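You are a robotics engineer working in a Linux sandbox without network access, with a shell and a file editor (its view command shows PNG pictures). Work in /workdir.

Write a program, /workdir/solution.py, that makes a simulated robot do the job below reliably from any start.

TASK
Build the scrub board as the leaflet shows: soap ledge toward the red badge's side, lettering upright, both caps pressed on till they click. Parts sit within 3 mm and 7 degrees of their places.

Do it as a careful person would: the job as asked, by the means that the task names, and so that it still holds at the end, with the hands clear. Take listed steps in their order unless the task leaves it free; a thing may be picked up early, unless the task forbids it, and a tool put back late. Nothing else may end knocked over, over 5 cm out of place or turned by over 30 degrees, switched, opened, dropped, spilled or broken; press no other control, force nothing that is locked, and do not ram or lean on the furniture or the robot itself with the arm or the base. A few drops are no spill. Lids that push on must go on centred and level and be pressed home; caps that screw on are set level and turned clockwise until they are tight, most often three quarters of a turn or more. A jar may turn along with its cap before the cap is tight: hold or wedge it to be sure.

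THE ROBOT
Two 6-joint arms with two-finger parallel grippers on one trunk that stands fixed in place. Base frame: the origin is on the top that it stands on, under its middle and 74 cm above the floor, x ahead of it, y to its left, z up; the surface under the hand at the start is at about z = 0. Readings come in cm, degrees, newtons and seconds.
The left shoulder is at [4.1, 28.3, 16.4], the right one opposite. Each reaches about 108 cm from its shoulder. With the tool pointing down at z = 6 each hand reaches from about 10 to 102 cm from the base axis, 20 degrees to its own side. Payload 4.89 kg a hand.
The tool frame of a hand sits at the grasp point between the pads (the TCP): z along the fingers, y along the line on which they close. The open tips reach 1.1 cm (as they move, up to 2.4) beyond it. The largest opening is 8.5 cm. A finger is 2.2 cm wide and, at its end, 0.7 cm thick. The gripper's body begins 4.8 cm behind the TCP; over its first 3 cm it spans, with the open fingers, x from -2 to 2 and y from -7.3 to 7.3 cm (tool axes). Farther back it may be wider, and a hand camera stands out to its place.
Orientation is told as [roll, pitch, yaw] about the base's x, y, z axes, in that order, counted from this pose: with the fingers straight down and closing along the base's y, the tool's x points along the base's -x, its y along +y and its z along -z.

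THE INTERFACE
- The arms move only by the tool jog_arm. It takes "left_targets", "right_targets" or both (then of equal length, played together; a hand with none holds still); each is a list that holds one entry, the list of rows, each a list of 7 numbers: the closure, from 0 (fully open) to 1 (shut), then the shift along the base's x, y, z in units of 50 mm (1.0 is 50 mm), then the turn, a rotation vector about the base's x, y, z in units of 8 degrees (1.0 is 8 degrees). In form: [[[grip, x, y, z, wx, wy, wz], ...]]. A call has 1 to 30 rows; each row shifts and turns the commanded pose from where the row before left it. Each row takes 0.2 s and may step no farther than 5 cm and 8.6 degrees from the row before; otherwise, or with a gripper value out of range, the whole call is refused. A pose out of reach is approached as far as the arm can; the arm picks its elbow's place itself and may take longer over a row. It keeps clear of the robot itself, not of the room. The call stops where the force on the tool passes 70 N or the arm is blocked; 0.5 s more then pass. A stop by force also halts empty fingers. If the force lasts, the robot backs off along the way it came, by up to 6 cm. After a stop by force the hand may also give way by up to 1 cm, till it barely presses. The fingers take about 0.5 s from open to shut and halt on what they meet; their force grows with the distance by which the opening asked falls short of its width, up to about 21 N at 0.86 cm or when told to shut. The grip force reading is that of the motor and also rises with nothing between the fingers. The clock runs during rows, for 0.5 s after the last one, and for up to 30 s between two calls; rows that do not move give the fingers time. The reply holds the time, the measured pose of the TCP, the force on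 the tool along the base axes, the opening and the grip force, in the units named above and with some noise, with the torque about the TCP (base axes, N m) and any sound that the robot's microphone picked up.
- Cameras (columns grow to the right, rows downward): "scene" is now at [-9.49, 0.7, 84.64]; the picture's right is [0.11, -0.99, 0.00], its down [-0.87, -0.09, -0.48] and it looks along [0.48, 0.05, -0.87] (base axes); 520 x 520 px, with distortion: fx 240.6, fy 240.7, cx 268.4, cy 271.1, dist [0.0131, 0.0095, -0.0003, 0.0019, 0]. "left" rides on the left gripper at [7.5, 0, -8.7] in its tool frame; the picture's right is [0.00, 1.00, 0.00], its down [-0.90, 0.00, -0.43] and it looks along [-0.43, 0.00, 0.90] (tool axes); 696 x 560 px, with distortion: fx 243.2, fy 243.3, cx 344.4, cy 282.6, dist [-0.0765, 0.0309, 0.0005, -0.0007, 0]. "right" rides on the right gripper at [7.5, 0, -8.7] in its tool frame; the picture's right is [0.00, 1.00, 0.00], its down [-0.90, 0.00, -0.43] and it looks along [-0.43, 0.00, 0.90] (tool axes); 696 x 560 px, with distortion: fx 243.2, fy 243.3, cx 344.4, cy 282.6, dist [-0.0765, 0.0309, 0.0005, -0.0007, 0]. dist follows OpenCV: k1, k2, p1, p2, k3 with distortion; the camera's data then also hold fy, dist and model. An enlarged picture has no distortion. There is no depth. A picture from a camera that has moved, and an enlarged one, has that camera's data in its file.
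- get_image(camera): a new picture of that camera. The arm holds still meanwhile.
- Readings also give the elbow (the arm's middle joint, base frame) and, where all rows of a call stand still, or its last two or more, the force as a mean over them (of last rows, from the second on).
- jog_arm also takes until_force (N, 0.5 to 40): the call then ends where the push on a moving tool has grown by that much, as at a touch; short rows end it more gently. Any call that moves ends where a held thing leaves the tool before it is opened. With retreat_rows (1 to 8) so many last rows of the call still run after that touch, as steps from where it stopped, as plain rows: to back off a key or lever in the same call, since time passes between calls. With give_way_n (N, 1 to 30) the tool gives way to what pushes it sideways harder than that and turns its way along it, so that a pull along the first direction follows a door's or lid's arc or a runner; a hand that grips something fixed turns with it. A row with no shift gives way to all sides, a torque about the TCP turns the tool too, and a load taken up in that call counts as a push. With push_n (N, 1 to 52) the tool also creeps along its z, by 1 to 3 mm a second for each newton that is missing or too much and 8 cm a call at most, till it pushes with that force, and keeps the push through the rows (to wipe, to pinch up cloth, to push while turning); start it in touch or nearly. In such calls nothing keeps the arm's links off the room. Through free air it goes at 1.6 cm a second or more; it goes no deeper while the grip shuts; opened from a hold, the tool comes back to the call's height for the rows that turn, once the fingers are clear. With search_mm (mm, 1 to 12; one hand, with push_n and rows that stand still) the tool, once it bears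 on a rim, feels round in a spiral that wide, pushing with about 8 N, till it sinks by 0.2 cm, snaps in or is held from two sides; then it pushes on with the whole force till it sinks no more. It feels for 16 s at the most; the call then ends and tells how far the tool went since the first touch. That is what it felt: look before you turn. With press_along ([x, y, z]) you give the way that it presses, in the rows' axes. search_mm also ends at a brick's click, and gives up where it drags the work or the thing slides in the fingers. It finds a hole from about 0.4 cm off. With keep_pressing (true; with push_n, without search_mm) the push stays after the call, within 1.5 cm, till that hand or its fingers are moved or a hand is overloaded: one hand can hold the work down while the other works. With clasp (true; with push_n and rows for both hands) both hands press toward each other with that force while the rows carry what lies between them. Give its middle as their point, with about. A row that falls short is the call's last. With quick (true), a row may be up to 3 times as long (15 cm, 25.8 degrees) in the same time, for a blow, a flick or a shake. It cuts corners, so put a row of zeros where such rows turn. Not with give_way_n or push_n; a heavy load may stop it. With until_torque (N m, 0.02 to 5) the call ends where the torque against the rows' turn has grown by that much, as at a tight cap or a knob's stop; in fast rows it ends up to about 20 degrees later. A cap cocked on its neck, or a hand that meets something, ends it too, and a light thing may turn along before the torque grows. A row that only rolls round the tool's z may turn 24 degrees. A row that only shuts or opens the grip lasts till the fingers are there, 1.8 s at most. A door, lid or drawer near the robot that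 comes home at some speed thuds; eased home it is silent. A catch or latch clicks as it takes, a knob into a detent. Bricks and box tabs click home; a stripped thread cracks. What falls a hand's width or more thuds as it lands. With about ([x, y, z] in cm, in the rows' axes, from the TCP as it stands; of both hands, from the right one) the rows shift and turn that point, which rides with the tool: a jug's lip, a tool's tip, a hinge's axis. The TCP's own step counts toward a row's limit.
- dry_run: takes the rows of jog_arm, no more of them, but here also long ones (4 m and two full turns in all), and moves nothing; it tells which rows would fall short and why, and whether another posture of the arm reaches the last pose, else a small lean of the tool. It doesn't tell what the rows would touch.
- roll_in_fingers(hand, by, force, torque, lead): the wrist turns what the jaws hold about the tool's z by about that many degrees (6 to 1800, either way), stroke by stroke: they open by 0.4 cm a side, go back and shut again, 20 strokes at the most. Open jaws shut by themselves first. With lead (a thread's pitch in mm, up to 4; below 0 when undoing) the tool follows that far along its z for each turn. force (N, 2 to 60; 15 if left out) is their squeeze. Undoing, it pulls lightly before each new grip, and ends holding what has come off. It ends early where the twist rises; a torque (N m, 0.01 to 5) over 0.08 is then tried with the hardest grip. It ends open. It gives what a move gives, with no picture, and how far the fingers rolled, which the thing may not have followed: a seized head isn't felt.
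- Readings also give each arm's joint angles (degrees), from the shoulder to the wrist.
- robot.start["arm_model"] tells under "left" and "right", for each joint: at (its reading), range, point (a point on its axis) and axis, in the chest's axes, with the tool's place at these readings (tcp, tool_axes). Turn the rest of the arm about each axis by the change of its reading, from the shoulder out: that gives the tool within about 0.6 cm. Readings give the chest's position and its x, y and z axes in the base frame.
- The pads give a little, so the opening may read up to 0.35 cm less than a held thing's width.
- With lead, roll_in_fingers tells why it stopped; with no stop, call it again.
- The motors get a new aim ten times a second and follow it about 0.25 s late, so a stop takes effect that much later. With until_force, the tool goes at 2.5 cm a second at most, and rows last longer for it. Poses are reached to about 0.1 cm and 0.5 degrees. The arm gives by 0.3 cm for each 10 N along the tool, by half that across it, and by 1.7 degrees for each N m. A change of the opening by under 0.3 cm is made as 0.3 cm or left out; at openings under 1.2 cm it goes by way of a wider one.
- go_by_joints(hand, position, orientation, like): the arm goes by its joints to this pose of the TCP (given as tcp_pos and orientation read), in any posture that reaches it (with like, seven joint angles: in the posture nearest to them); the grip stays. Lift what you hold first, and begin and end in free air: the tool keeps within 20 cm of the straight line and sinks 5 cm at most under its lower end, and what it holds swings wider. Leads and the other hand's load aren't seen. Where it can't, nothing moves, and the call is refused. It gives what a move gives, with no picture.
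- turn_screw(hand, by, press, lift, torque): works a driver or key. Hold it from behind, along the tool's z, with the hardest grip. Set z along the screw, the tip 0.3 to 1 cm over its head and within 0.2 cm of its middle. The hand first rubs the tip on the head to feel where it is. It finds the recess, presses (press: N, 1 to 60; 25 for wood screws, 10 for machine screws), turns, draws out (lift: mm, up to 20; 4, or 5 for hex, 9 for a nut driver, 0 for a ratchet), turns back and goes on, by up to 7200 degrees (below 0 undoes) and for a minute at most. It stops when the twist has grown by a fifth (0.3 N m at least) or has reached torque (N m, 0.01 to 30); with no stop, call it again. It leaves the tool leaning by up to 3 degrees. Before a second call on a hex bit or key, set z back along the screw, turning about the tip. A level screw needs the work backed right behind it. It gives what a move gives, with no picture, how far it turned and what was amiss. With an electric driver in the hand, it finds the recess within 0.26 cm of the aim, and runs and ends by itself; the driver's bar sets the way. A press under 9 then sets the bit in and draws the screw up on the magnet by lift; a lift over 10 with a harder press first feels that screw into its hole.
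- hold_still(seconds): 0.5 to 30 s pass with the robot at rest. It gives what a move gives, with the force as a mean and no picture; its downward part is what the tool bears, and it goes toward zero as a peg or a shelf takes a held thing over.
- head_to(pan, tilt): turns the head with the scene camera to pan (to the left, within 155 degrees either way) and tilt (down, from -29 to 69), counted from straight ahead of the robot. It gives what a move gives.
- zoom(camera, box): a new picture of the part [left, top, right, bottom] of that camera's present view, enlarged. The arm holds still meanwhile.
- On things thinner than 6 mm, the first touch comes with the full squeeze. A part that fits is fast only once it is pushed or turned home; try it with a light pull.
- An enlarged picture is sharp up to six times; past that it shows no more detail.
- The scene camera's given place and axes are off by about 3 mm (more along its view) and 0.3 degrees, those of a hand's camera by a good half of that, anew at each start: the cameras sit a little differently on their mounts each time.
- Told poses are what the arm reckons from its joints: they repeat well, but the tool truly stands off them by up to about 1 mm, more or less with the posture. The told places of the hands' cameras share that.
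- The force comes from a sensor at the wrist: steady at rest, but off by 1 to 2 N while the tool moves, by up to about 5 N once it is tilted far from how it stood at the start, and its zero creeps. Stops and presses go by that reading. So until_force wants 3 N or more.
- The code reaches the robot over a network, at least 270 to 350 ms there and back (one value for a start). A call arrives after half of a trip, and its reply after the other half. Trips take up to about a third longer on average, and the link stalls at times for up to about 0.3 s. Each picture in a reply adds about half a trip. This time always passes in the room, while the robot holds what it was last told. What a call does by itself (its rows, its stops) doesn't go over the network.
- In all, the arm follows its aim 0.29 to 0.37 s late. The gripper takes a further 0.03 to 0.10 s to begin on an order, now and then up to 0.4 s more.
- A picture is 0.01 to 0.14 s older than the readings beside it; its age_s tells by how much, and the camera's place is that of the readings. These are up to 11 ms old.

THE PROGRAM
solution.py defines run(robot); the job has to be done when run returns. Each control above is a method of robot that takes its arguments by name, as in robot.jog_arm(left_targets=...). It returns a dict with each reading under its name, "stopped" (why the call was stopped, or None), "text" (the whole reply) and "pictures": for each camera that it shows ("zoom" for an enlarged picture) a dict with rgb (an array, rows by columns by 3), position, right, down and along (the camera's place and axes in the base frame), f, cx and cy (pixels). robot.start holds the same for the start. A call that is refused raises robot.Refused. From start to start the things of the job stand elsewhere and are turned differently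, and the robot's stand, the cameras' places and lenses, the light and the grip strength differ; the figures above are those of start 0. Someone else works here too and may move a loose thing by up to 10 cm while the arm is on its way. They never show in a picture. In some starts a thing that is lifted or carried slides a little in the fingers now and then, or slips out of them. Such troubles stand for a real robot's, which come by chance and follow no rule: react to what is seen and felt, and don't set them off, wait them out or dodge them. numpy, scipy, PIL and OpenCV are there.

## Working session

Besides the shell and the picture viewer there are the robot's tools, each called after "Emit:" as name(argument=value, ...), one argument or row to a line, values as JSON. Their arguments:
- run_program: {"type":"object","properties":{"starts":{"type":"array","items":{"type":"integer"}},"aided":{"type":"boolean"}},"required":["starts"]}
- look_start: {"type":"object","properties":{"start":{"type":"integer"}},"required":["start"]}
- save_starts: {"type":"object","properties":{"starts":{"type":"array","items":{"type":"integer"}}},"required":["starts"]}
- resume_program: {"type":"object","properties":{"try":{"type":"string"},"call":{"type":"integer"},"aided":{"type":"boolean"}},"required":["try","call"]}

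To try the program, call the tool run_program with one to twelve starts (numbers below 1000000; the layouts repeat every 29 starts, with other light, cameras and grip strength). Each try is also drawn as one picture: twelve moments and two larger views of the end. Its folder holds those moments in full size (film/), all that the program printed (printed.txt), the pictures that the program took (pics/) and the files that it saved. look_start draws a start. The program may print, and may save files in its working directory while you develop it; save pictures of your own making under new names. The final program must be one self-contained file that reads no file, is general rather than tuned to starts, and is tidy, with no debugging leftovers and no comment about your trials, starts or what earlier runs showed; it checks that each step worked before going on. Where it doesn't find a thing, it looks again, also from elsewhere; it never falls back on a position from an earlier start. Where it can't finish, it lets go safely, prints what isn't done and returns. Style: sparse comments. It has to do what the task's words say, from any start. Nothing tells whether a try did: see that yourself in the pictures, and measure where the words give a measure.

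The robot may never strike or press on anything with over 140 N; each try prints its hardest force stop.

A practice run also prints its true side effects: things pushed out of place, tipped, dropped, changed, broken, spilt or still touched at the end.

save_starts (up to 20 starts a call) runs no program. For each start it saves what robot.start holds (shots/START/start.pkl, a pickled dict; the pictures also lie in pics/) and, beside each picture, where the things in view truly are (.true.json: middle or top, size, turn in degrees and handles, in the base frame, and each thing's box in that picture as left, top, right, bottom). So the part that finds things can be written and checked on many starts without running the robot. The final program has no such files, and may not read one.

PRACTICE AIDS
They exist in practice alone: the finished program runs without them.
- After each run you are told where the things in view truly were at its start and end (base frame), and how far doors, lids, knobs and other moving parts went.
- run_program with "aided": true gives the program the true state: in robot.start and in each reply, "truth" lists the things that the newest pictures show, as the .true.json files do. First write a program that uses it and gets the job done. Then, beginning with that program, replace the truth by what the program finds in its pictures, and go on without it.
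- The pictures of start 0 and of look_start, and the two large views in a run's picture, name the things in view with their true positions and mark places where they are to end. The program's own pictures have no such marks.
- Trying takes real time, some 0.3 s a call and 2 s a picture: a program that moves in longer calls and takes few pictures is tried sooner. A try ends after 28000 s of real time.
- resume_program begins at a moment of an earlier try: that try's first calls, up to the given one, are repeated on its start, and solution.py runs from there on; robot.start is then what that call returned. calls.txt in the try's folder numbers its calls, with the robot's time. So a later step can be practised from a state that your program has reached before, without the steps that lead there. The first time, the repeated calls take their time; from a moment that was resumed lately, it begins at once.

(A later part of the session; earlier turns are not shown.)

```bash
cd /workdir && cat src/a_base.py src/b_shapes.py src/c_vision.py
```

```text
"""Builds the scrub board: 4 zinc slats, 3 wooden slats, soap ledge, head panel, crown rail, 2 caps.

Lengths are in cm and angles in degrees. A pose is a 4 x 4 matrix in the base frame.
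"""
import collections
import copy
import functools
import itertools
import math

import cv2
import numpy as np
from scipy.spatial.transform import Rotation

X, Y, Z = np.eye(3)


# ---------------------------------------------------------------- geometry

def unit(v):
    return np.asarray(v, float) / (np.linalg.norm(v) + 1e-12)


def pose(place=(0, 0, 0), axes=None):
    T = np.eye(4)
    T[:3, 3] = place
    if axes is not None:
        T[:3, :3] = axes
    return T


def shift(x=0.0, y=0.0, z=0.0):
    return pose((x, y, z))


def turn(axis, angle):
    return pose(axes=Rotation.from_rotvec(np.asarray(axis, float) * angle, degrees=True).as_matrix())


def inv(T):
    return pose(-T[:3, :3].T @ T[:3, 3], T[:3, :3].T)


def apply(T, points):
    return np.asarray(points, float) @ T[:3, :3].T + T[:3, 3]


def rotvec(A, B):
    """The turn about the base axes that leads from pose A to pose B."""
    return Rotation.from_matrix(B[:3, :3] @ A[:3, :3].T).as_rotvec(degrees=True)


def angle(u, v):
    return math.degrees(math.acos(np.clip(unit(u) @ unit(v), -1, 1)))


def distance(A, B):
    return float(np.linalg.norm(A[:3, 3] - B[:3, 3]))


def at_height(T, z):
    return pose((T[0, 3], T[1, 3], z), T[:3, :3])


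def flat(x, y, z, yaw):
    return shift(x, y, z) @ turn(Z, yaw)


def heading(T):
    return math.degrees(math.atan2(T[1, 0], T[0, 0]))


def axes_from(z, x):
    z = unit(z)
    x = unit(x - z * (x @ z))
    return np.column_stack([x, np.cross(z, x), z])


def box(x0, x1, y0, y1, z0, z1):
    return np.array([sorted((x0, x1)), sorted((y0, y1)), sorted((z0, z1))], float).T


def box_distance(points, boxes):
    """Signed distance of each point from the nearest box."""
    q = np.abs(points[:, None] - boxes.mean(1)) - (boxes[:, 1] - boxes[:, 0]) / 2
    return (np.linalg.norm(np.maximum(q, 0), axis=-1) + np.minimum(q.max(-1), 0)).min(1)


def box_surface(b, step):
    grids = [np.linspace(lo, hi, max(2, math.ceil((hi - lo) / step) + 1)) for lo, hi in b.T]
    points = np.stack(np.meshgrid(*grids, indexing='ij'), -1).reshape(-1, 3)
    return points[box_distance(points, b[None]) > -1e-6]


def hidden_by(points, eye, boxes, grow):
    """Which points the boxes hide from the eye."""
    d = (eye - points + 1e-9)[:, None]
    t0, t1 = (boxes[:, 0] - grow - points[:, None]) / d, (boxes[:, 1] + grow - points[:, None]) / d
    near, far = np.minimum(t0, t1).max(-1), np.maximum(t0, t1).min(-1)
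    return ((near < far) & (far > 0) & (near < 1)).any(1)


def grid(xs, ys, zs):
    return np.stack(np.meshgrid(xs, ys, zs, indexing='ij'), -1).reshape(-1, 3).astype(float)


def between(A, B, share):
    return pose(A[:3, 3] + (B - A)[:3, 3] * share, turn(rotvec(A, B), share)[:3, :3] @ A[:3, :3])


def straight(A, B, step=4.0, swing=8.0):
    n = max(1, math.ceil(distance(A, B) / step), math.ceil(np.linalg.norm(rotvec(A, B)) / swing))
    return [between(A, B, k / n) for k in range(1, n + 1)]


# ---------------------------------------------------------------- the arms

DOWN = turn(Y, 180)
TRAVEL_Z = 33.5
FULL_OPENING = 8.5
WRIST_BACK = 24.2
UPPER_ARM, MOVING, WRIST = slice(0, 18), slice(8, None), slice(34, None)


def upright_tool(x, y, z, yaw=0.0):
    return flat(x, y, z, yaw) @ DOWN


def camera_pose(picture):
    return pose(picture['position'], np.column_stack([picture[k] for k in ('right', 'down', 'along')]))


def tip_reach(opening):
    return 2.5 - 1.4 * (max(opening - 2.0, 0) / 6.5) ** 2


def hand_boxes(opening):
    """Boxes that enclose the hand, in its tool frame: fingers first, then body, camera and side box."""
    g, tip = opening / 2, tip_reach(opening)
    boxes = []
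    for s in (-1, 1):
        boxes += [box(-1.1, 1.1, s * g, s * (g + 0.7), tip - 3.8, tip),
                  box(-0.9, 0.9, s * (g + 0.6), s * (g + 1.3), tip - 4.4, tip - 0.6),
                  box(-1.95, 1.95, s * g, s * (g + 3.2), -5.0, tip - 4.0),
                  box(-1.5, 1.5, s * (g + 2), s * min(g + 4.8, 7.4), -9.5, tip - 6.0),
                  box(-1.5, 1.5, s * 3, s * 7.1, -9.5, -5.6)]
    return np.array(boxes + [box(-2, 2, -4.3, 4.3, -8, -4.7), box(-3.8, 3.8, -3.8, 3.8, -15, -7.8),
                             box(-5.3, -3, -1.65, 1.65, -12, -8.15), box(3.5, 9.8, -1.3, 1.3, -11.9, -8.1)])


class Arm:
    """One arm with its elbow up: where its links lie for a tool pose, and routes between poses."""

    def __init__(self, name, start):
        self.name = name
        self.side = 1 if name == 'left' else -1
        self.base = np.add(start['arm_model'][name]['point'][0], start['chest position'])
        self.home = upright_tool(self.base[0] + 32, self.base[1] + 3 * self.side, TRAVEL_Z)
        self.held = self.source = None
        self.closure, self.width, self.spheres = 0.0, 0.0, self.links(self.home)
        self.read(start)
        self.aim = self.tool
        self.picture = start['pictures'][name]
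        self.mount = inv(self.tool) @ camera_pose(self.picture)
        self.camera_fix, self.grey = np.zeros(6), None

    def read(self, reply):
        axes = Rotation.from_euler('xyz', reply[self.name + '_orientation'], degrees=True).as_matrix()
        self.tool = pose(reply[self.name + '_tcp_pos'], axes @ DOWN[:3, :3])
        self.opening = reply[self.name + '_grip_width']
        links = self.links(self.tool)
        if links is not None:
            self.spheres = links

    def load(self):
        return self.held.at(self.tool @ self.held.T)

    def wrist(self, place, z):
        """The wrist's middle, the normal of the arm's plane and the axis of the second wrist joint."""
        middle = place - WRIST_BACK * z
        v = middle[:2] - self.base[:2]
        radius = np.linalg.norm(v)
        if radius < 15:
            return None
        a = math.atan2(v[1], v[0]) + self.side * math.asin(13.4 / radius)
        normal = np.array([-math.sin(a), math.cos(a), 0])
        axis = np.cross(z, normal)
        return (middle, normal, unit(axis)) if np.linalg.norm(axis) > 0.4 else None

    def twist(self, T):
        wrist = self.wrist(T[:3, 3], T[:3, 2])
        return None if wrist is None else math.degrees(math.atan2(wrist[2] @ -T[:3, 1], wrist[2] @ -T[:3, 0]))

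    def links(self, T):
        """Spheres (x, y, z, radius) along the links from the shoulder out, or None out of reach."""
        wrist = self.wrist(T[:3, 3], T[:3, 2])
        if wrist is None or abs(self.twist(T)) > 171:
            return None
        middle, normal, axis = wrist
        ahead, inward = np.cross(normal, Z), -self.side * normal
        second = middle - 10 * axis
        first = second - 12.7 * inward
        r, h = (first - self.base) @ ahead, first[2] - self.base[2]
        span = math.hypot(r, h)
        if not 12.5 < span < 79.5:
            return None
        a = math.atan2(h, r) + math.acos((span ** 2 + 42.5 ** 2 - 39.2 ** 2) / (85 * span))
        if a > math.radians(170):
            return None
        elbow = self.base + 42.5 * (math.cos(a) * ahead + math.sin(a) * Z)
        chain = [(self.base - 16 * Z, self.base + 2 * Z, 7.0, 4), (self.base, self.base + 15 * inward, 6.2, 4),
                 (self.base + 13.8 * inward, elbow + 13.8 * inward, 5.6, 10), (elbow + 15 * inward, elbow, 6.2, 4),
                 (elbow, first, 4.6, 12), (first - 2 * inward, second, 4.4, 6), (second, middle, 4.4, 4),
                 (middle - 2 * T[:3, 2], middle + 8 * T[:3, 2], 4.2, 5)]
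        return np.vstack([np.column_stack([np.linspace(p, q, n), np.full(n, size)]) for p, q, size, n in chain])

    def route(self, A, B):
        """Poses from A to B round the arm's base, with the last joint kept off its limit."""
        twists = self.twist(A), self.twist(B)
        if None in twists:
            return None
        ends = [T[:3, 3] - self.base for T in (A, B)]
        polar = [np.array([math.hypot(*v[:2]), math.atan2(v[1], v[0]), v[2]]) for v in ends]
        lean = Rotation.align_vectors([B[:3, 2]], [A[:3, 2]])[0].as_rotvec(degrees=True)
        for n in (1, 2, 3, 4, 6, 8, 11, 14, 18, 23, 30, 38, 48, 60):
            path = [A]
            for s in np.arange(1, n + 1) / n:
                r, a, h = polar[0] + s * (polar[1] - polar[0])
                place = self.base + (r * math.cos(a), r * math.sin(a), h)
                z = turn(lean, s)[:3, :3] @ A[:3, 2]
                wrist = self.wrist(place, z)
                if wrist is None:
                    return None
                path.append(pose(place, axes_from(z, -wrist[2])) @ turn(Z, -twists[0] - s * (twists[1] - twists[0])))
                if distance(*path[-2:]) > 4.2 or np.linalg.norm(rotvec(*path[-2:])) > 8.2:
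                    break
            else:
                return path[1:]
        return None


# ---------------------------------------------------------------- shapes

def edge(p, q, first, second, sharp=True, step=0.5, least=4):
    """Points along an edge: place, direction, the normals of its two faces, and whether it is sharp."""
    p, q = np.array(p, float), np.array(q, float)
    n = int(np.clip(np.linalg.norm(q - p) / step, least, 24))
    places = p + np.outer((np.arange(n) + 0.5) / n, q - p)
    return np.hstack([places, np.tile([*unit(q - p), *first, *second, sharp], (n, 1))])


def box_edges(boxes):
    edges = []
    for b, k, i, j in itertools.product(boxes, range(3), (0, 1), (0, 1)):
        a, c = (k + 1) % 3, (k + 2) % 3
        p, q = b.copy()
        p[a] = q[a] = b[i, a]
        p[c] = q[c] = b[j, c]
        first, second = np.eye(3)[a] * (2 * i - 1), np.eye(3)[c] * (2 * j - 1)
        e = edge(p, q, first, second)
        beside = [box_distance(e[:, :3] + 0.02 * d, boxes) for d in (first - second, second - first)]
        edges.append(e[np.minimum(*beside) > 0])
    return edges


def painted(x, y, z0, z1):
    """A rectangle on the upright face at y."""
    corners, normal = grid([-x, x], [y], [z0, z1])[[0, 1, 3, 2]], Y * np.sign(y)
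    return np.vstack([edge(p, q, normal, normal) for p, q in zip(corners, np.roll(corners, -1, 0))])


def turned(profile, x=0.0, sharp=False, n=24):
    """Edges of a round body about z, from its outline as (radius, z) going up."""
    edges = []
    slopes = [unit((b[1] - a[1], a[0] - b[0])) for a, b in zip(profile, profile[1:])]
    for a in np.arange(n) * 2 * np.pi / n:
        out, before, after = (np.array([math.cos(t), math.sin(t), 0]) for t in a + np.array([0, -1, 1]) * np.pi / n)
        points = [x * X + r * out + z * Z for r, z in profile]
        for k, (s, c) in enumerate(slopes):
            if s > 0.1:
                edges.append(edge(*points[k:k + 2], s * before + c * Z, s * after + c * Z, False, 0.3, 2))
            if k:
                below = slopes[k - 1][0] * out + slopes[k - 1][1] * Z
                edges.append([[*points[k], *np.cross(Z, out), *below, *(s * out + c * Z), sharp]])
    return np.vstack(edges)


class Shape:
    """Boxes that enclose a thing, and the edges by which it is found. x is its length and z its up."""

    def __init__(self, solid=(), marks=(), envelope=(), filling=()):
        self.drawn, self.marks = np.reshape(solid, (-1, 2, 3)), marks
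        self.solid = np.reshape([*solid, *filling], (-1, 2, 3))
        self.boxes = np.array([*self.solid, *envelope])
        self.bounds = np.array([self.boxes[:, 0].min(0), self.boxes[:, 1].max(0)])

    def edges(self):
        return np.vstack([*box_edges(self.drawn), *self.marks])

    def skin(self):
        points = np.vstack([box_surface(b, 0.8) for b in self.boxes])
        return points[box_distance(points, self.boxes) > -0.05]


@functools.cache
def hand_shape(opening):
    return Shape(envelope=hand_boxes(opening))


def centred(x, y, z):
    return box(-x, x, -y, y, -z, z)


def slat_shape(face, rib):
    return Shape([centred(8, 0.27, 1), centred(7.3, face, 1), centred(7.3, 0.65, rib)])


@functools.cache
def frame_shape(steps_done):
    solid, marks, dowels = [box(-8.12, 8.12, -1.2, 1.2, 1.3, BAR_TOP)], [], []
    for s in (-1, 1):
        solid += [box(s * 8.12, s * 10.21, -1.2, 1.2, 1.25, POST_TOP), box(s * 7.22, s * 10.39, -6.2, 6.2, 0, 1.25)]
        for t in (-1, 1):
            solid += [box(s * 7.41, s * 8.12, t * 0.34, t * 1.2, 1.25, POST_TOP - 0.6),
                      box(s * 7.41, s * 8.12, t * 0.55, t * 1.2, POST_TOP - 0.6, POST_TOP)]
        dowels.append(box(s * DOWEL - 0.5, s * DOWEL + 0.5, -0.5, 0.5, POST_TOP, DOWEL_TOP))
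        marks.append(turned([(0.5, POST_TOP), (0.5, DOWEL_TOP - 0.25), (0.33, DOWEL_TOP), (0, DOWEL_TOP)], s * DOWEL))
    filling = [b + seat for kind, seat in STEPS[:steps_done] for b in SHAPES[kind].boxes]
    return Shape(solid, marks, dowels, filling)


def panel_shape():
    border = [painted(x, y, -z, z) for y in (-0.6, 0.6) for x, z in ((6.87, 1.8), (6.68, 1.61))]
    return Shape([centred(8, 0.27, 2.2), centred(7.3, 0.6, 2.2)], border)


def rail_shape():
    holes = np.vstack([turned([(0.7, 0.7), (0.6, 0.7), (0, 0.7)], s * DOWEL, True, 16) for s in (-1, 1)])
    return Shape([centred(10.8, 1.5, 0.7)], [holes, holes * np.append(np.tile([1, 1, -1], 4), 1)])


BOARD_TOP, BAR_TOP, POST_TOP, DOWEL_TOP, DOWEL = 0.9, 3.5, 23.55, 26.2, 9.17
CAP_OUTLINE = [(0, -1.05), (1.1, -1.05), (1.1, 0.55), (0.5, 1.05), (0, 1.05)]
PEGS = [box(x - 0.5, x + 0.5, y - 0.4, y + 0.4, BOARD_TOP, 1.8) for x in (-28.1, -16.3) for y in (10, 12)]
SHAPES = {
    'zinc': slat_shape(0.53, 0.68),
    'wood': slat_shape(0.44, 0.5),
    'ledge': Shape([box(-8, 8, -0.27, 0.27, -0.7, 0.65), box(-7.28, 7.28, -2.98, 0.62, -0.7, 0.65),
                    box(-7.28, 7.28, -2.98, -2.6, -0.7, 1.2)]),
    'panel': panel_shape(),
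    'rail': rail_shape(),
    'cap': Shape(marks=[turned(CAP_OUTLINE, n=32)], envelope=[centred(1.1, 1.1, 1.05)]),
    'board': Shape([box(-32, 32, -13.47, 13.47, 0, 0.8)], envelope=[box(-32, 32, -13.5, 13.5, 0.8, BOARD_TOP), *PEGS]),
    'leaflet': Shape(marks=[painted(21, -0.01, 0, 30)], envelope=[box(-21, 21, 0, 17, 0, 30)]),
}

# The leaflet's steps, with each part's seat in the frame. The badge is on the frame's -y side.
STEPS = [*(('zinc', (0, 0, z)) for z in (4.5, 6.5, 8.5, 10.5)), *(('wood', (0, 0, z)) for z in (12.5, 14.5, 16.5)),
         ('ledge', (0, 0, 18.2)), ('panel', (0, 0, 21.05)), ('rail', (0, 0, 24.25)),
         ('cap', (DOWEL, 0, 26.0)), ('cap', (-DOWEL, 0, 26.0))]


class Thing:
    def __init__(self, kind, T, shape=None):
        self.kind, self.T, self.shape, self.score = kind, T, shape or SHAPES[kind], 0.0

    def at(self, T):
        return Thing(self.kind, T, self.shape)

    @property
    def place(self):
        return apply(self.T, self.shape.bounds.mean(0))

    @property
    def corners(self):
        return apply(self.T, grid(*self.shape.bounds.T))

    def gap(self, points):
        return box_distance(apply(inv(self.T), points), self.shape.boxes)

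    def is_clear_of(self, points, margin):
        local = apply(inv(self.T), points)
        near = box_distance(local, self.shape.bounds[None]) < margin
        return not near.any() or (box_distance(local[near], self.shape.boxes) >= np.broadcast_to(margin, near.shape)[near]).all()


# ---------------------------------------------------------------- pictures

CAMERA_DOUBT = np.array([0.2, 0.2, 0.3, 0.2, 0.2, 0.2])


def nudge(change):
    return pose(change[:3], Rotation.from_rotvec(change[3:], degrees=True).as_matrix())


class View:
    """A picture of a hand's camera, or one that is only planned, with the robot's parts that hide things in it."""

    def __init__(self, picture, told, arm, tool, blockers, spheres):
        self.rgb, self.told = np.asarray(picture['rgb']), told
        self.focal = np.array([picture['f'], picture.get('fy', picture['f'])])
        self.middle = np.array([picture['cx'], picture['cy']])
        self.lens = picture.get('dist', np.zeros(5))
        self.arm, self.tool, self.blockers, self.spheres = arm, tool, blockers, spheres
        self.correct()

    def soft(self):
        return cv2.GaussianBlur(self.rgb.astype(np.float32), (0, 0), 0.6)

    def correct(self):
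        fix = nudge((self.arm.camera_fix.reshape(2, 3) @ self.tool[:3, :3].T).ravel())
        self.eye, self.axes = self.told[:3, 3] + fix[:3, 3], fix[:3, :3] @ self.told[:3, :3]

    def project(self, points):
        p = (points - self.eye) @ self.axes
        x, y = np.clip(p[:, :2] / np.maximum(p[:, 2:], 0.01), -3, 3).T
        k1, k2, p1, p2, k3 = self.lens
        r = np.minimum(x * x + y * y, 3.5)
        s = 1 + r * (k1 + r * (k2 + r * k3))
        return self.middle + self.focal * np.column_stack([x * s + 2 * p1 * x * y + p2 * (r + 2 * x * x),
                                                           y * s + 2 * p2 * x * y + p1 * (r + 2 * y * y)])

    def sees(self, points, things=()):
        pixels = self.project(points)
        seen = ((pixels > 3) & (pixels < np.array(self.rgb.shape[1::-1]) - 4)).all(1)
        seen &= (points - self.eye) @ self.axes[:, 2] > 1
        for thing in (*self.blockers, *things):
            back = inv(thing.T)
            seen[seen] = ~hidden_by(apply(back, points[seen]), apply(back, self.eye), thing.shape.boxes, 0.03)
        rays, centres = points[seen] - self.eye, self.spheres[:, :3] - self.eye
        lengths = np.linalg.norm(rays, axis=1, keepdims=True)
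        along = rays @ centres.T / lengths
        inside = (centres ** 2).sum(1) - along ** 2 < (self.spheres[:, 3] + 1) ** 2
        seen[seen] = ~((along > 0) & (along < lengths) & inside).any(1)
        return seen


def sample(image, pixels):
    maps = pixels.astype(np.float32).reshape(len(pixels), -1, 2)
    values = cv2.remap(image, maps, None, cv2.INTER_LINEAR, borderMode=cv2.BORDER_REPLICATE)
    return values.reshape(*pixels.shape[:-1], -1)


def visible_edges(thing, view, others):
    e, eye = thing.shape.edges, apply(inv(thing.T), view.eye)
    rays = eye - e[:, :3]
    rays /= np.linalg.norm(rays, axis=1, keepdims=True)
    first, second = (rays * e[:, 6:9]).sum(1) > 0, (rays * e[:, 9:12]).sum(1) > 0
    e = e[((first != second) | (first & (e[:, 12] > 0))) & (np.abs((rays * e[:, 3:6]).sum(1)) < 0.97)]
    e = e[~hidden_by(e[:, :3], eye, thing.shape.solid, -0.02)]
    return e[view.sees(apply(thing.T, e[:, :3]), others)]


def edge_profiles(view, T, edges, reach, camera_reach=0.0):
    """For each edge point: how its pixel moves with the thing and with the camera, how far it may be off,
    and the picture's slope in steps of a pixel across the edge."""
    points = apply(T, edges[:, :3])
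    pixels = view.project(points)
    along = view.project(points + 0.02 * edges[:, 3:6] @ T[:3, :3].T) - pixels
    along /= np.linalg.norm(along, axis=1, keepdims=True) + 1e-12
    across = along[:, ::-1] * (1, -1)
    moves = np.column_stack([((view.project(points + 0.01 * a) - pixels) * across).sum(1) * 100 for a in (X, Y, Z)])
    by_thing, by_camera = (np.hstack([moves @ axes, np.radians(np.cross(points - centre, moves) @ axes)])
                           for centre, axes in ((T[:3, 3], T[:3, :3]), (view.eye, -view.tool[:3, :3])))
    spread = np.clip(np.linalg.norm(np.hstack([by_thing * reach, by_camera * camera_reach]), axis=1), 1.0, 25)
    n = math.ceil(2 * spread.max()) + 2
    spots = pixels[:, None] + np.arange(-n, n + 1)[:, None] * across[:, None]
    profile = sum(sample(view.soft, spots + k * along[:, None]) for k in (-1.2, 0, 1.2)) / 3
    profile /= profile.mean(1, keepdims=True) + 16
    return by_thing, by_camera, spread, np.linalg.norm(profile[:, 2:] - profile[:, :-2], axis=2) / 2


def peaks(slope):
    """The strength of each peak of the slopes, and its offset from their middle."""
    before, here, after = slope[:, :-2], slope[:, 1:-1], slope[:, 2:]
    strength = np.where((here >= before) & (here > after), here ** 2 / (here ** 2 + 0.035 ** 2), 0)
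    fine = 0.5 * (before - after) / np.minimum(before - 2 * here + after, -1e-6) * (strength > 0)
    return strength, np.arange(here.shape[1]) - here.shape[1] // 2 + fine


def balance(edges):
    """Weights by which the few edges across a thing count as much as those along it."""
    along = np.abs(edges[:, 3]) > 0.9
    return np.where(along, 0.5 / (along.mean() + 0.1), 0.5 / (1.1 - along.mean()))


def search(thing, doubt, views, others):
    """Tries all shifts and turns within the doubt, two at a time, and keeps those that meet the most edges."""
    tables = []
    for v in views:
        edges = visible_edges(thing, v, others)
        if len(edges) > 5:
            jacobian, _, spread, slope = edge_profiles(v, thing.T, edges, doubt)
            width = 2 * math.ceil(np.median(spread) / 5) + 1
            near = cv2.dilate(np.float32(peaks(slope)[0]), np.ones((1, width - 2 or 1)))
            near = cv2.GaussianBlur(near, (0, 0), width / 4, sigmaY=0.01)
            tables.append((jacobian * doubt, near * balance(edges)[:, None]))
    best, steps = np.zeros(6), grid(*[np.linspace(-2, 2, 17)] * 2, [0])[:, :2]
    for pair in ((1, 5), (0, 2), (1, 3), (2, 4), (1, 5), (0, 4)):
        tries = np.tile(best, (len(steps), 1))
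        tries[:, pair] = steps
        votes = -0.004 * (tries ** 2).sum(1) * sum(len(j) for j, _ in tables)
        for jacobian, near in tables:
            columns = np.clip(np.rint(jacobian @ tries.T).astype(int) + near.shape[1] // 2, 0, near.shape[1] - 1)
            votes += np.take_along_axis(near, columns, 1).sum(0)
        best = tries[votes.argmax()]
    thing.T = thing.T @ nudge(best * doubt)


def adjust(things, doubts, views, others=(), arms=(), shares=(1, 0.7, 0.5, 0.35, 0.2, 0.1, 0.05, 0)):
    """Moves the things, and the cameras of these arms, till the edges lie on those in the views.
    A doubt tells how far off a thing may be, along and about its own axes."""
    doubt = np.array(list(doubts) + [CAMERA_DOUBT] * len(arms), float)
    change = np.array([np.zeros(6)] * len(things) + [arm.camera_fix for arm in arms])
    starts = [t.T for t in things]
    for k, share in enumerate(shares):
        if k % 3 == 0:
            seen = [(i, v, visible_edges(t, v, [o for o in (*others, *things) if o is not t and o.kind != 'board']))
                    for i, t in enumerate(things) for v in views]
        rows = []
        for i, v, e in seen:
            if len(e) > 5:
                by_thing, by_camera, spread, slope = edge_profiles(v, things[i].T, e, share * doubt[i],
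                                                                   share * CAMERA_DOUBT * (v.arm in arms))
                strength, offset = peaks(slope)
                best = np.arange(len(e)), (strength * np.exp(-0.5 * (offset / spread[:, None]) ** 2)).argmax(1)
                jacobian = np.zeros((len(e), *doubt.shape))
                jacobian[:, i] = by_thing
                if v.arm in arms:
                    jacobian[:, len(things) + arms.index(v.arm)] = by_camera
                rows.append((np.full(len(e), i), balance(e), jacobian.reshape(len(e), -1), spread, offset[best],
                             strength[best]))
        if not rows:
            return
        owner, worth, jacobian, spread, offset, strength = map(np.concatenate, zip(*rows))
        rest = offset
        for tight in (1, 0.6, 0.4):
            weighted = jacobian.T * strength / ((tight * spread) ** 2 + rest ** 2) / 4
            step = np.linalg.solve(weighted @ jacobian + np.diag(doubt.ravel() ** -2),
                                   weighted @ offset - (change / doubt ** 2).ravel())
            rest = offset - jacobian @ step
        change += step.reshape(-1, 6)
        for t, start, c in zip(things, starts, change):
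            t.T = start @ nudge(c)
        for arm, c in zip(arms, change[len(things):]):
            arm.camera_fix = c.copy()
        for v in views if arms else ():
            v.correct()
    for i, t in enumerate(things):
        agreement = (worth * strength * np.exp(-0.5 * (rest / 0.9) ** 2))[owner == i]
        t.score = float(agreement.sum() / (worth[owner == i].sum() + 5))


def fit(guess, doubt, views, others=()):
    thing, doubt = guess.at(guess.T), np.array(doubt, float)
    search(thing, doubt, views, others)
    adjust([thing], [doubt], views, others, shares=(0.3, 0.2, 0.12, 0.06, 0))
    return thing
```

```bash
cd /workdir && cat src/d_find.py
```

```text
# ---------------------------------------------------------------- finding things

SURE = 0.62
CELL = 0.25
MAP_X, MAP_Y = np.arange(-6, 72, CELL), np.arange(-54, 62, CELL)
MAP = grid(MAP_X, MAP_Y, [0]).reshape(len(MAP_X), len(MAP_Y), 3)


def ramp(values, low, high):
    return np.clip((values - low) / (high - low), 0, 1)


def table_colour(views):
    """The colour of the commonest hue on the ground."""
    points = MAP[::6, ::6].reshape(-1, 3)
    colours = np.vstack([sample(v.soft, v.project(points[v.sees(points)])) for v in views])
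    hues, common = np.diff(np.log(colours + 4)), slice(None)
    for reach in (0.15, 0.08, 0.05, 0.05):
        common = np.linalg.norm(hues - np.median(hues[common], 0), axis=1) < reach
    return np.median(colours[common], 0)


def tints(view, points):
    """Red over green, green over blue and brightness, as logarithms and against the grey table."""
    pixels = view.project(points.reshape(-1, 3)).reshape(*points.shape[:-1], 2)
    r, g, b = np.moveaxis(np.log(sample(view.soft, pixels) + 4) - np.log(view.arm.grey + 4), -1, 0)
    return r - g, g - b, g


COLOURS = {
    'board': lambda rg, gb, light: ramp(rg + gb, 0.3, 0.45),
    'dark': lambda rg, gb, light: ramp(rg + gb, 0.35, 0.2) * ramp(rg + gb, -0.4, -0.2) * ramp(light, 0.0, -0.4),
    'white': lambda rg, gb, light: ramp(abs(rg + gb), 0.2, 0.1) * ramp(light, -0.15, 0.5),
    'zinc': lambda rg, gb, light: ramp(gb, 0.27, 0.12) * ramp(rg, 0.23, 0.1) * ramp(rg + gb, -0.35, -0.15),
    'panel': lambda rg, gb, light: ramp(gb, 0.26, 0.16) * ramp(rg + gb, -0.1, 0.03) * ramp(light, -0.7, -0.3),
    'wood': lambda rg, gb, light: ramp(rg - gb, 0.0, 0.07) * ramp(rg + gb, 0.13, 0.27) * ramp(rg - gb, 0.36, 0.22),
    'ledge': lambda rg, gb, light: ramp(rg + gb, -0.2, -0.45),
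    'rail': lambda rg, gb, light: ramp(gb, -0.06, 0.02) * ramp(rg, 0.25, 0.16) * ramp(light, -0.4, 0.0),
    'table': lambda rg, gb, light: ramp(abs(rg) + abs(gb), 0.15, 0.08) * ramp(abs(light + 0.1), 0.8, 0.6),
    'cap': lambda rg, gb, light: ramp(rg - gb, 0.25, 0.45),
}


def floor_height(board, points):
    local = np.abs(apply(inv(board.T), points))
    return BOARD_TOP * ((local[..., 0] < 32) & (local[..., 1] < 13.5))


class Chart:
    """The views laid over each other on a surface of the given heights."""

    def __init__(self, views, heights, others=()):
        self.layers = []
        points = MAP + np.multiply.outer(heights, Z)
        for v in views:
            coarse = points[2::4, 2::4]
            rays = v.eye - coarse
            seen = v.sees(coarse.reshape(-1, 3), others).reshape(coarse.shape[:2])
            weight = cv2.erode(np.uint8(seen), np.ones((2, 2))) * rays[..., 2] ** 3 / np.linalg.norm(rays, axis=2) ** 5
            weight = cv2.resize(weight, MAP.shape[1::-1], interpolation=cv2.INTER_NEAREST)
            tint = tints(v, points)
            levels = np.uint8(np.clip(np.dstack(tint) * (200, 200, 80) + 128, 0, 255))
            odd = levels - cv2.medianBlur(levels, 37).astype(np.float32)
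            self.layers.append((weight, tint, ramp(np.linalg.norm(odd, axis=2), 4, 16), ramp(odd[..., 2], 2, 12)))
        self.total = sum(layer[0] for layer in self.layers) + 1e-9

    def evidence(self, colour):
        """Where the colour is. Greys count where they stand out, and the rail's pale wood where it is brighter."""
        return np.float32(sum(weight * COLOURS[colour](*tint) * dict(dark=odd, zinc=odd, panel=odd, rail=brighter).get(colour, 1)
                              for weight, tint, odd, brighter in self.layers) / self.total)


def best_places(evidence, inside, around, yaws, count):
    """Where the evidence fills the patches inside, but none of those around: (score, x, y, yaw), best first."""
    def mean_over(image, b):
        size, centre = np.maximum(np.rint(np.ptp(b, axis=0) / CELL), 1).astype(int), np.rint(b.mean(0) / CELL).astype(int)
        return np.roll(cv2.blur(image, (size[1], size[0])), -centre[:2], (0, 1))

    side, scores = int(np.hypot(*evidence.shape)), []
    for yaw in yaws:
        warp = cv2.getRotationMatrix2D((evidence.shape[1] / 2, evidence.shape[0] / 2), -float(yaw), 1)
        warp[:, 2] += (side - np.array(evidence.shape[::-1])) / 2
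        image = cv2.warpAffine(evidence, warp, (side, side))
        fill = sum(mean_over(image, b) for b in inside) / len(inside)
        rims = [mean_over(image, b) for b in around]
        score = fill - (functools.reduce(np.maximum, rims) + sum(rims) / len(rims)) / 2
        scores.append(cv2.warpAffine(score, warp, evidence.shape[::-1], flags=cv2.WARP_INVERSE_MAP | cv2.INTER_LINEAR))
    best, which, places = np.max(scores, 0), np.argmax(scores, 0), []
    tops = np.argwhere((best >= cv2.dilate(best, np.ones((7, 7)))) & (best > 0.08))
    for i, j in sorted(tops, key=lambda p: -best[tuple(p)]):
        x, y = MAP_X[i], MAP_Y[j]
        if all(box_distance(apply(inv(flat(a, b, 0, c)), [[x, y, 0]]), np.array(inside)) > 0.5 for _, a, b, c in places):
            places.append((best[i, j], x, y, yaws[which[i, j]]))
        if len(places) == count:
            break
    return places


def rim(x, y, ends, sides):
    return ([patch(s * x, s * (x + ends), -y, y) for s in (-1, 1)]
            + [patch(-x, x, s * y, s * (y + sides)) for s in (-1, 1)])


def patch(x0, x1, y0, y1):
    return box(x0, x1, y0, y1, -9, 9)


def colour_share(colour, points, views, others=()):
    """How much of what is seen at these points has the colour."""
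    seen = [(v, points[v.sees(points, others)]) for v in views]
    values = [COLOURS[colour](*tints(v, p)) for v, p in seen if len(p)]
    return float(np.concatenate(values).mean()) if values else 0.0


def best_of(things):
    return max(things, key=lambda t: t.score, default=None)


def find_board(views):
    places = best_places(Chart(views, BOARD_TOP).evidence('board'), [patch(-32, 32, -13.5, 13.5)],
                         rim(32, 13.5, 3, 3), np.arange(-135, -45, 2), 1)
    return best_of(fit(Thing('board', flat(x, y, 0, yaw)), (0.5, 0.5, 0.01, 0.01, 0.01, 1), views)
                   for _, x, y, yaw in places)


def find_frame(shape, views, board):
    """Finds the frame by its dark feet. Which side has the badge is left open."""
    feet = [patch(s * 7.2, s * 10.4, -6.2, 6.2) for s in (-1, 1)]
    around = rim(10.6, 6.4, 1.5, 1.5) + [patch(-7, 7, -6.2, 6.2)]
    chart = Chart(views, floor_height(board, MAP) + 1.0)
    fits = []
    for _, x, y, yaw in best_places(chart.evidence('dark'), feet, around, np.arange(0, 180, 3), 4):
        T = flat(x, y, 0, yaw)
        a, b = floor_height(board, apply(T, [[-8.8, 0, 0], [8.8, 0, 0]]))
        T = at_height(T, (a + b) / 2) @ turn(Y, math.degrees((a - b) / 17.6))
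        first = fit(Thing('frame', T, shape), (0.4, 0.4, 0.15, 0.7, 0.7, 2.5), views)
        fits.append(fit(first, (0.2, 0.2, 0.1, 0.7, 0.7, 1), views))
    return best_of(fits)


def find_leaflet(views, board):
    evidence = Chart(views, 0.0).evidence('white')
    evidence[board.gap(MAP.reshape(-1, 3)).reshape(evidence.shape) < 1] = np.percentile(evidence, 70)
    around = [patch(-21, 0, -1.2, 0), patch(0, 21, -1.2, 0), patch(-26, -22, 0, 2), patch(22, 26, 0, 2)]
    places = best_places(evidence, [patch(-21, 21, 0, 2)], around, np.arange(-120, -60, 2), 5)
    first = [fit(Thing('leaflet', flat(x, y, 0.45, yaw) @ turn(X, -30)), (1.5, 0.5, 0.1, 0.4, 0.1, 1.5), views)
             for _, x, y, yaw in places]
    return best_of(fit(t, (0.4, 0.2, 0.2, 0.5, 0.1, 0.5), views) for t in first)


def resting(kind, x, y, yaw, roll, board):
    """A long part as it comes to rest at this place, perhaps over the board's edge."""
    skin = apply(turn(X, roll), SHAPES[kind].skin)
    middle = (skin.min(0) + skin.max(0)) / 2
    skin = skin[skin[:, 2] < skin[:, 2].min() + 0.01] - middle
    lows = grid(np.linspace(skin[:, 0].min(), skin[:, 0].max(), 33), np.linspace(-1, 1, 5) * np.ptp(skin[:, 1]) / 2, [0])
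    floor = floor_height(board, apply(flat(x, y, 0, yaw), lows))
    slopes = grid(np.linspace(-0.12, 0.12, 25), np.linspace(-0.4, 0.4, 21), [0])
    heights = (floor - slopes @ lows.T).max(1)
    k = np.argmin(heights + 0.02 * np.abs(slopes).sum(1))
    lean = pose(axes=axes_from(Z - slopes[k], X))
    return Thing(kind, flat(x, y, heights[k], yaw) @ lean @ shift(0, -middle[1], -middle[2] - skin[0, 2]) @ turn(X, roll))


# For each way that a long part can lie: its width and half height on the chart, and its rolls about its length.
LIES = {
    'zinc': [(1.8, 1.1, (0, 90))],
    'wood': [(1.8, 1.1, (0, 90))],
    'ledge': [(3.6, 1.1, (0, 180, 90, -90))],
    'panel': [(2.2, 2.6, (0,)), (4.4, 1.1, (90,))],
    'rail': [(3.0, 1.1, (0, 90))],
}


def body_points(thing):
    reach = max(thing.shape.bounds[1, 0] - 1.5, 0.4)
    return thing.place + np.outer(np.linspace(-reach, reach, 15), thing.T[:3, 0])


def nearest_views(views, place, others, count=4):
    points = np.array(place) + grid([-3, 0, 3], [-3, 0, 3], [0])
    worth = [v.sees(points, others).sum() * v.focal[0] / np.linalg.norm(v.eye - place) ** 2 for v in views]
    return [views[i] for i in np.argsort(worth)[::-1][:count] if worth[i] > 0]


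def fit_bar(kind, x, y, yaw, rolls, views, board, others, thorough=False):
    """The best fit of a long part near this place: at rest on the table or board, or else leaning on something."""
    tries = []
    for roll, flip in itertools.product(rolls, (0, 180) if kind == 'ledge' else (0,)):
        free = fit(resting(kind, x, y, yaw + flip, roll, board), (0.7, 0.35, 0.35, 4, 1, 2), views, others)
        free = fit(free, (0.25, 0.15, 0.2, 5, 1, 0.7), views, others)
        free.score -= 0.04
        still = resting(kind, *free.place[:2], heading(free.T), roll, board)
        tries += [free, fit(still, (0.2, 0.15, 0.08, 0.3, 0.2, 0.5), views, others)]
    thing = best_of(tries)
    for tilt in (-14, -9, -5, 5, 9, 14) if thorough and thing.score < SURE else ():
        leaning = shift(z=thing.shape.bounds[1, 0] * math.sin(math.radians(abs(tilt)))) @ at_height(thing.T, thing.T[2, 3] - 0.3)
        leaning[:3, :3] = turn(unit(np.cross(Z, thing.T[:3, 0])), tilt)[:3, :3] @ leaning[:3, :3]
        tries.append(fit(fit(thing.at(leaning), (0.7, 0.5, 0.5, 6, 2, 2), views, others), (0.25, 0.15, 0.2, 5, 1, 0.7), views, others))
        tries[-1].score -= 0.06
    thing = best_of(tries)
    thing.score *= ramp(colour_share(kind, body_points(thing), views, others), 0.1, 0.5)
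    return thing


def find_bars(kind, count, views, board, others, charts, blanks):
    """Likely places of the long parts of one kind, best first. Blanks are where a close look has shown none."""
    half, places, found = SHAPES[kind].bounds[1, 0], [], []
    for width, height, rolls in LIES[kind]:
        evidence = charts(height).evidence(kind) * free_cells(others)
        inside = [patch(-half + 0.3, half - 0.3, -width / 2, width / 2)]
        around = rim(half + 0.4, width / 2 + 0.3, 3, 1)
        places += [(*p, rolls) for p in best_places(evidence, inside, around, np.arange(0, 180, 4), count + 7)]
    for _, x, y, yaw, rolls in sorted(places, reverse=True):
        if sum(t.score > SURE for t in distinct(found)) < count:
            found.append(fit_bar(kind, x, y, yaw, rolls, nearest_views(views, (x, y, 1), others), board, others))
            if any(t.kind == kind and t.gap(body_points(found[-1])).mean() < 0.7 for t in blanks):
                found[-1].score *= 0.6
    return [t for t in distinct(found) if t.score > 0.25]


def free_cells(things):
    coarse = MAP[1::2, 1::2].reshape(-1, 3) + 1.5 * Z
    free = np.min([t.gap(coarse) for t in things], 0).reshape(len(MAP_X) // 2, -1) > 0.7
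    return np.kron(free, np.ones((2, 2), 'f'))


def distinct(things):
    things = sorted(things, key=lambda t: -t.score)
    return [t for i, t in enumerate(things) if all(o.gap(body_points(t)).mean() > 0.7 for o in things[:i])]


def find_caps(views, others, charts):
    """Red spots of a cap's size, best first."""
    evidence = charts(1.1).evidence('cap') * free_cells(others)
    caps = []
    for score, x, y, _ in best_places(evidence, [patch(-0.8, 0.8, -0.8, 0.8)], rim(1.8, 1.8, 1, 1), [0], 4):
        caps.append(Thing('cap', shift(x, y, 1.5)))
        caps[-1].score = score
    return [t for t in distinct(caps) if t.score > 0.25]


def caps_on(frame, views):
    """A red spot of a cap's size that lies on the frame, beside the dowels."""
    spots = grid(np.arange(-11, 11, 0.4), np.arange(-3, 3, 0.4), np.arange(4, 28, 0.4))
    spots = apply(frame.T, spots[np.hypot(abs(spots[:, 0]) - DOWEL, spots[:, 1]) > 1.6])
    spots = spots[np.minimum(frame.gap(spots) - 0.8, 1.4 - frame.gap(spots - 0.2 * Z)) > 0]
    seen = np.array([v.sees(spots, [frame]) for v in views])
    red = (seen * [COLOURS['cap'](*tints(v, spots)) for v in views]).sum(0) / (seen.sum(0) + 1)
    cap = Thing('cap', pose(spots[red.argmax()]))
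    cap.score = 0.5
    return [cap] if red.max() > 0.7 else []


def wrong_end(cap, views, others):
    """From 0 to 1, how much the views show a dark hole in this cap's top, or none in its open end."""
    def redness(view, points):
        red_over_green, _, green = tints(view, apply(cap.T, points))
        return red_over_green + green

    wrong = [0.0]
    for view, end in itertools.product(views, (-1, 1)):
        middle = grid([-0.15, 0.15], [-0.15, 0.15], [1.05 * end])
        if angle(end * cap.T[:3, 2], view.eye - cap.place) < 70 and view.sees(apply(cap.T, middle), others).all():
            body = np.percentile(redness(view, grid(*[np.linspace(-0.7, 0.7, 5)] * 3)), 70)
            dark = ramp(body - redness(view, middle).mean(), 0.25, 0.6)
            wrong.append(dark if end > 0 else 1 - dark)
    return max(wrong)


def fit_cap(place, views, board, others):
    """The best fit of a cap near this place: upright, on its side, on its bevel or upside down."""
    nearby = place + grid(*[np.linspace(-2, 2, 21)] * 2, np.linspace(-1, 1, 11))
    seen = [v.sees(nearby, others) for v in views]
    red = np.prod([np.where(s, COLOURS['cap'](*tints(v, nearby)), 1) for v, s in zip(views, seen)], 0) * np.any(seen, 0)
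    if red.sum() < 100:
        return Thing('cap', pose(place))
    middle, tries = red @ nearby / red.sum(), []
    for tilt, yaw in [(0, 0), (180, 0), *itertools.product((30, 90, 140), range(0, 360, 45))]:
        thing = Thing('cap', flat(*middle, yaw) @ turn(Y, tilt))
        adjust([thing], [(0.25, 0.25, 0.25, 12, 12, 0.01)], views, others)
        singles = [thing.at(thing.T) for _ in views]
        for single, view in zip(singles, views):
            adjust([single], [(0.08, 0.08, 0.08, 1, 1, 0.01)], [view], others, shares=(1, 0.5, 0.2, 0))
        rim_points = apply(thing.T, thing.shape.edges[:, :3])
        afloat = abs((rim_points[:, 2] - floor_height(board, rim_points)).min())
        thing.score = (np.mean([t.score for t in singles if t.score] or 0)
                       - 0.12 * ramp(afloat, 0.15, 0.45) - 0.25 * wrong_end(thing, views, others))
        tries.append(thing)
    return best_of(tries)


def lettering_up(panel, views, others):
    """Above 0 where the lettering reads upright along the panel's z, below 0 where it is upside down."""
    blanks = np.vstack([grid([-0.4, -0.3, -0.2, 0.93, 1.03, 1.13], [-0.66], np.linspace(-0.4, 0.4, 7)),
                        grid([-2.55, -2.43, -2.3, -1.75, -1.63, -1.5], [-0.66], np.linspace(-0.15, 0.4, 7))])
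    total = 0.0
    for view, face in itertools.product(views, (panel.T, panel.T @ turn(Z, 180))):
        clear, inked = apply(face, blanks), apply(face @ turn(Y, 180), blanks)
        seen = view.sees(clear, [panel, *others]) & view.sees(inked, [panel, *others])
        if seen.any():
            total += (tints(view, clear[seen])[2] - tints(view, inked[seen])[2]).sum() / len(blanks)
    return total


def shows_seated(view, frame, kind, seat):
    """Whether the view shows the top of such a part at this seat, by its edges and its colour.
    A cap need only be on its dowel."""
    shape, T = SHAPES[kind], frame.T @ shift(*seat)
    if kind == 'cap':
        return colour_share(kind, apply(T, grid([-0.4, 0.4], [-0.4, 0.4], [0.4, 0.7, 1])), [view], [frame]) > 0.7
    upper = shape.edges[(abs(shape.edges[:, 3]) > 0.9) & (shape.edges[:, 2] > 0.3)]
    seen = fit(Thing(kind, T, Shape(marks=[upper], filling=shape.solid)), (0.01, 0.05, 0.07, 1, 0.2, 0.2), [view], [frame])
    top = apply(seen.T, grid(np.linspace(-0.7, 0.7, 13), [0], [1]) * shape.bounds[1])
    coloured = kind in ('panel', 'rail') or colour_share(kind, top, [view], [frame]) > 0.5
    return coloured and seen.score > 0.45
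```

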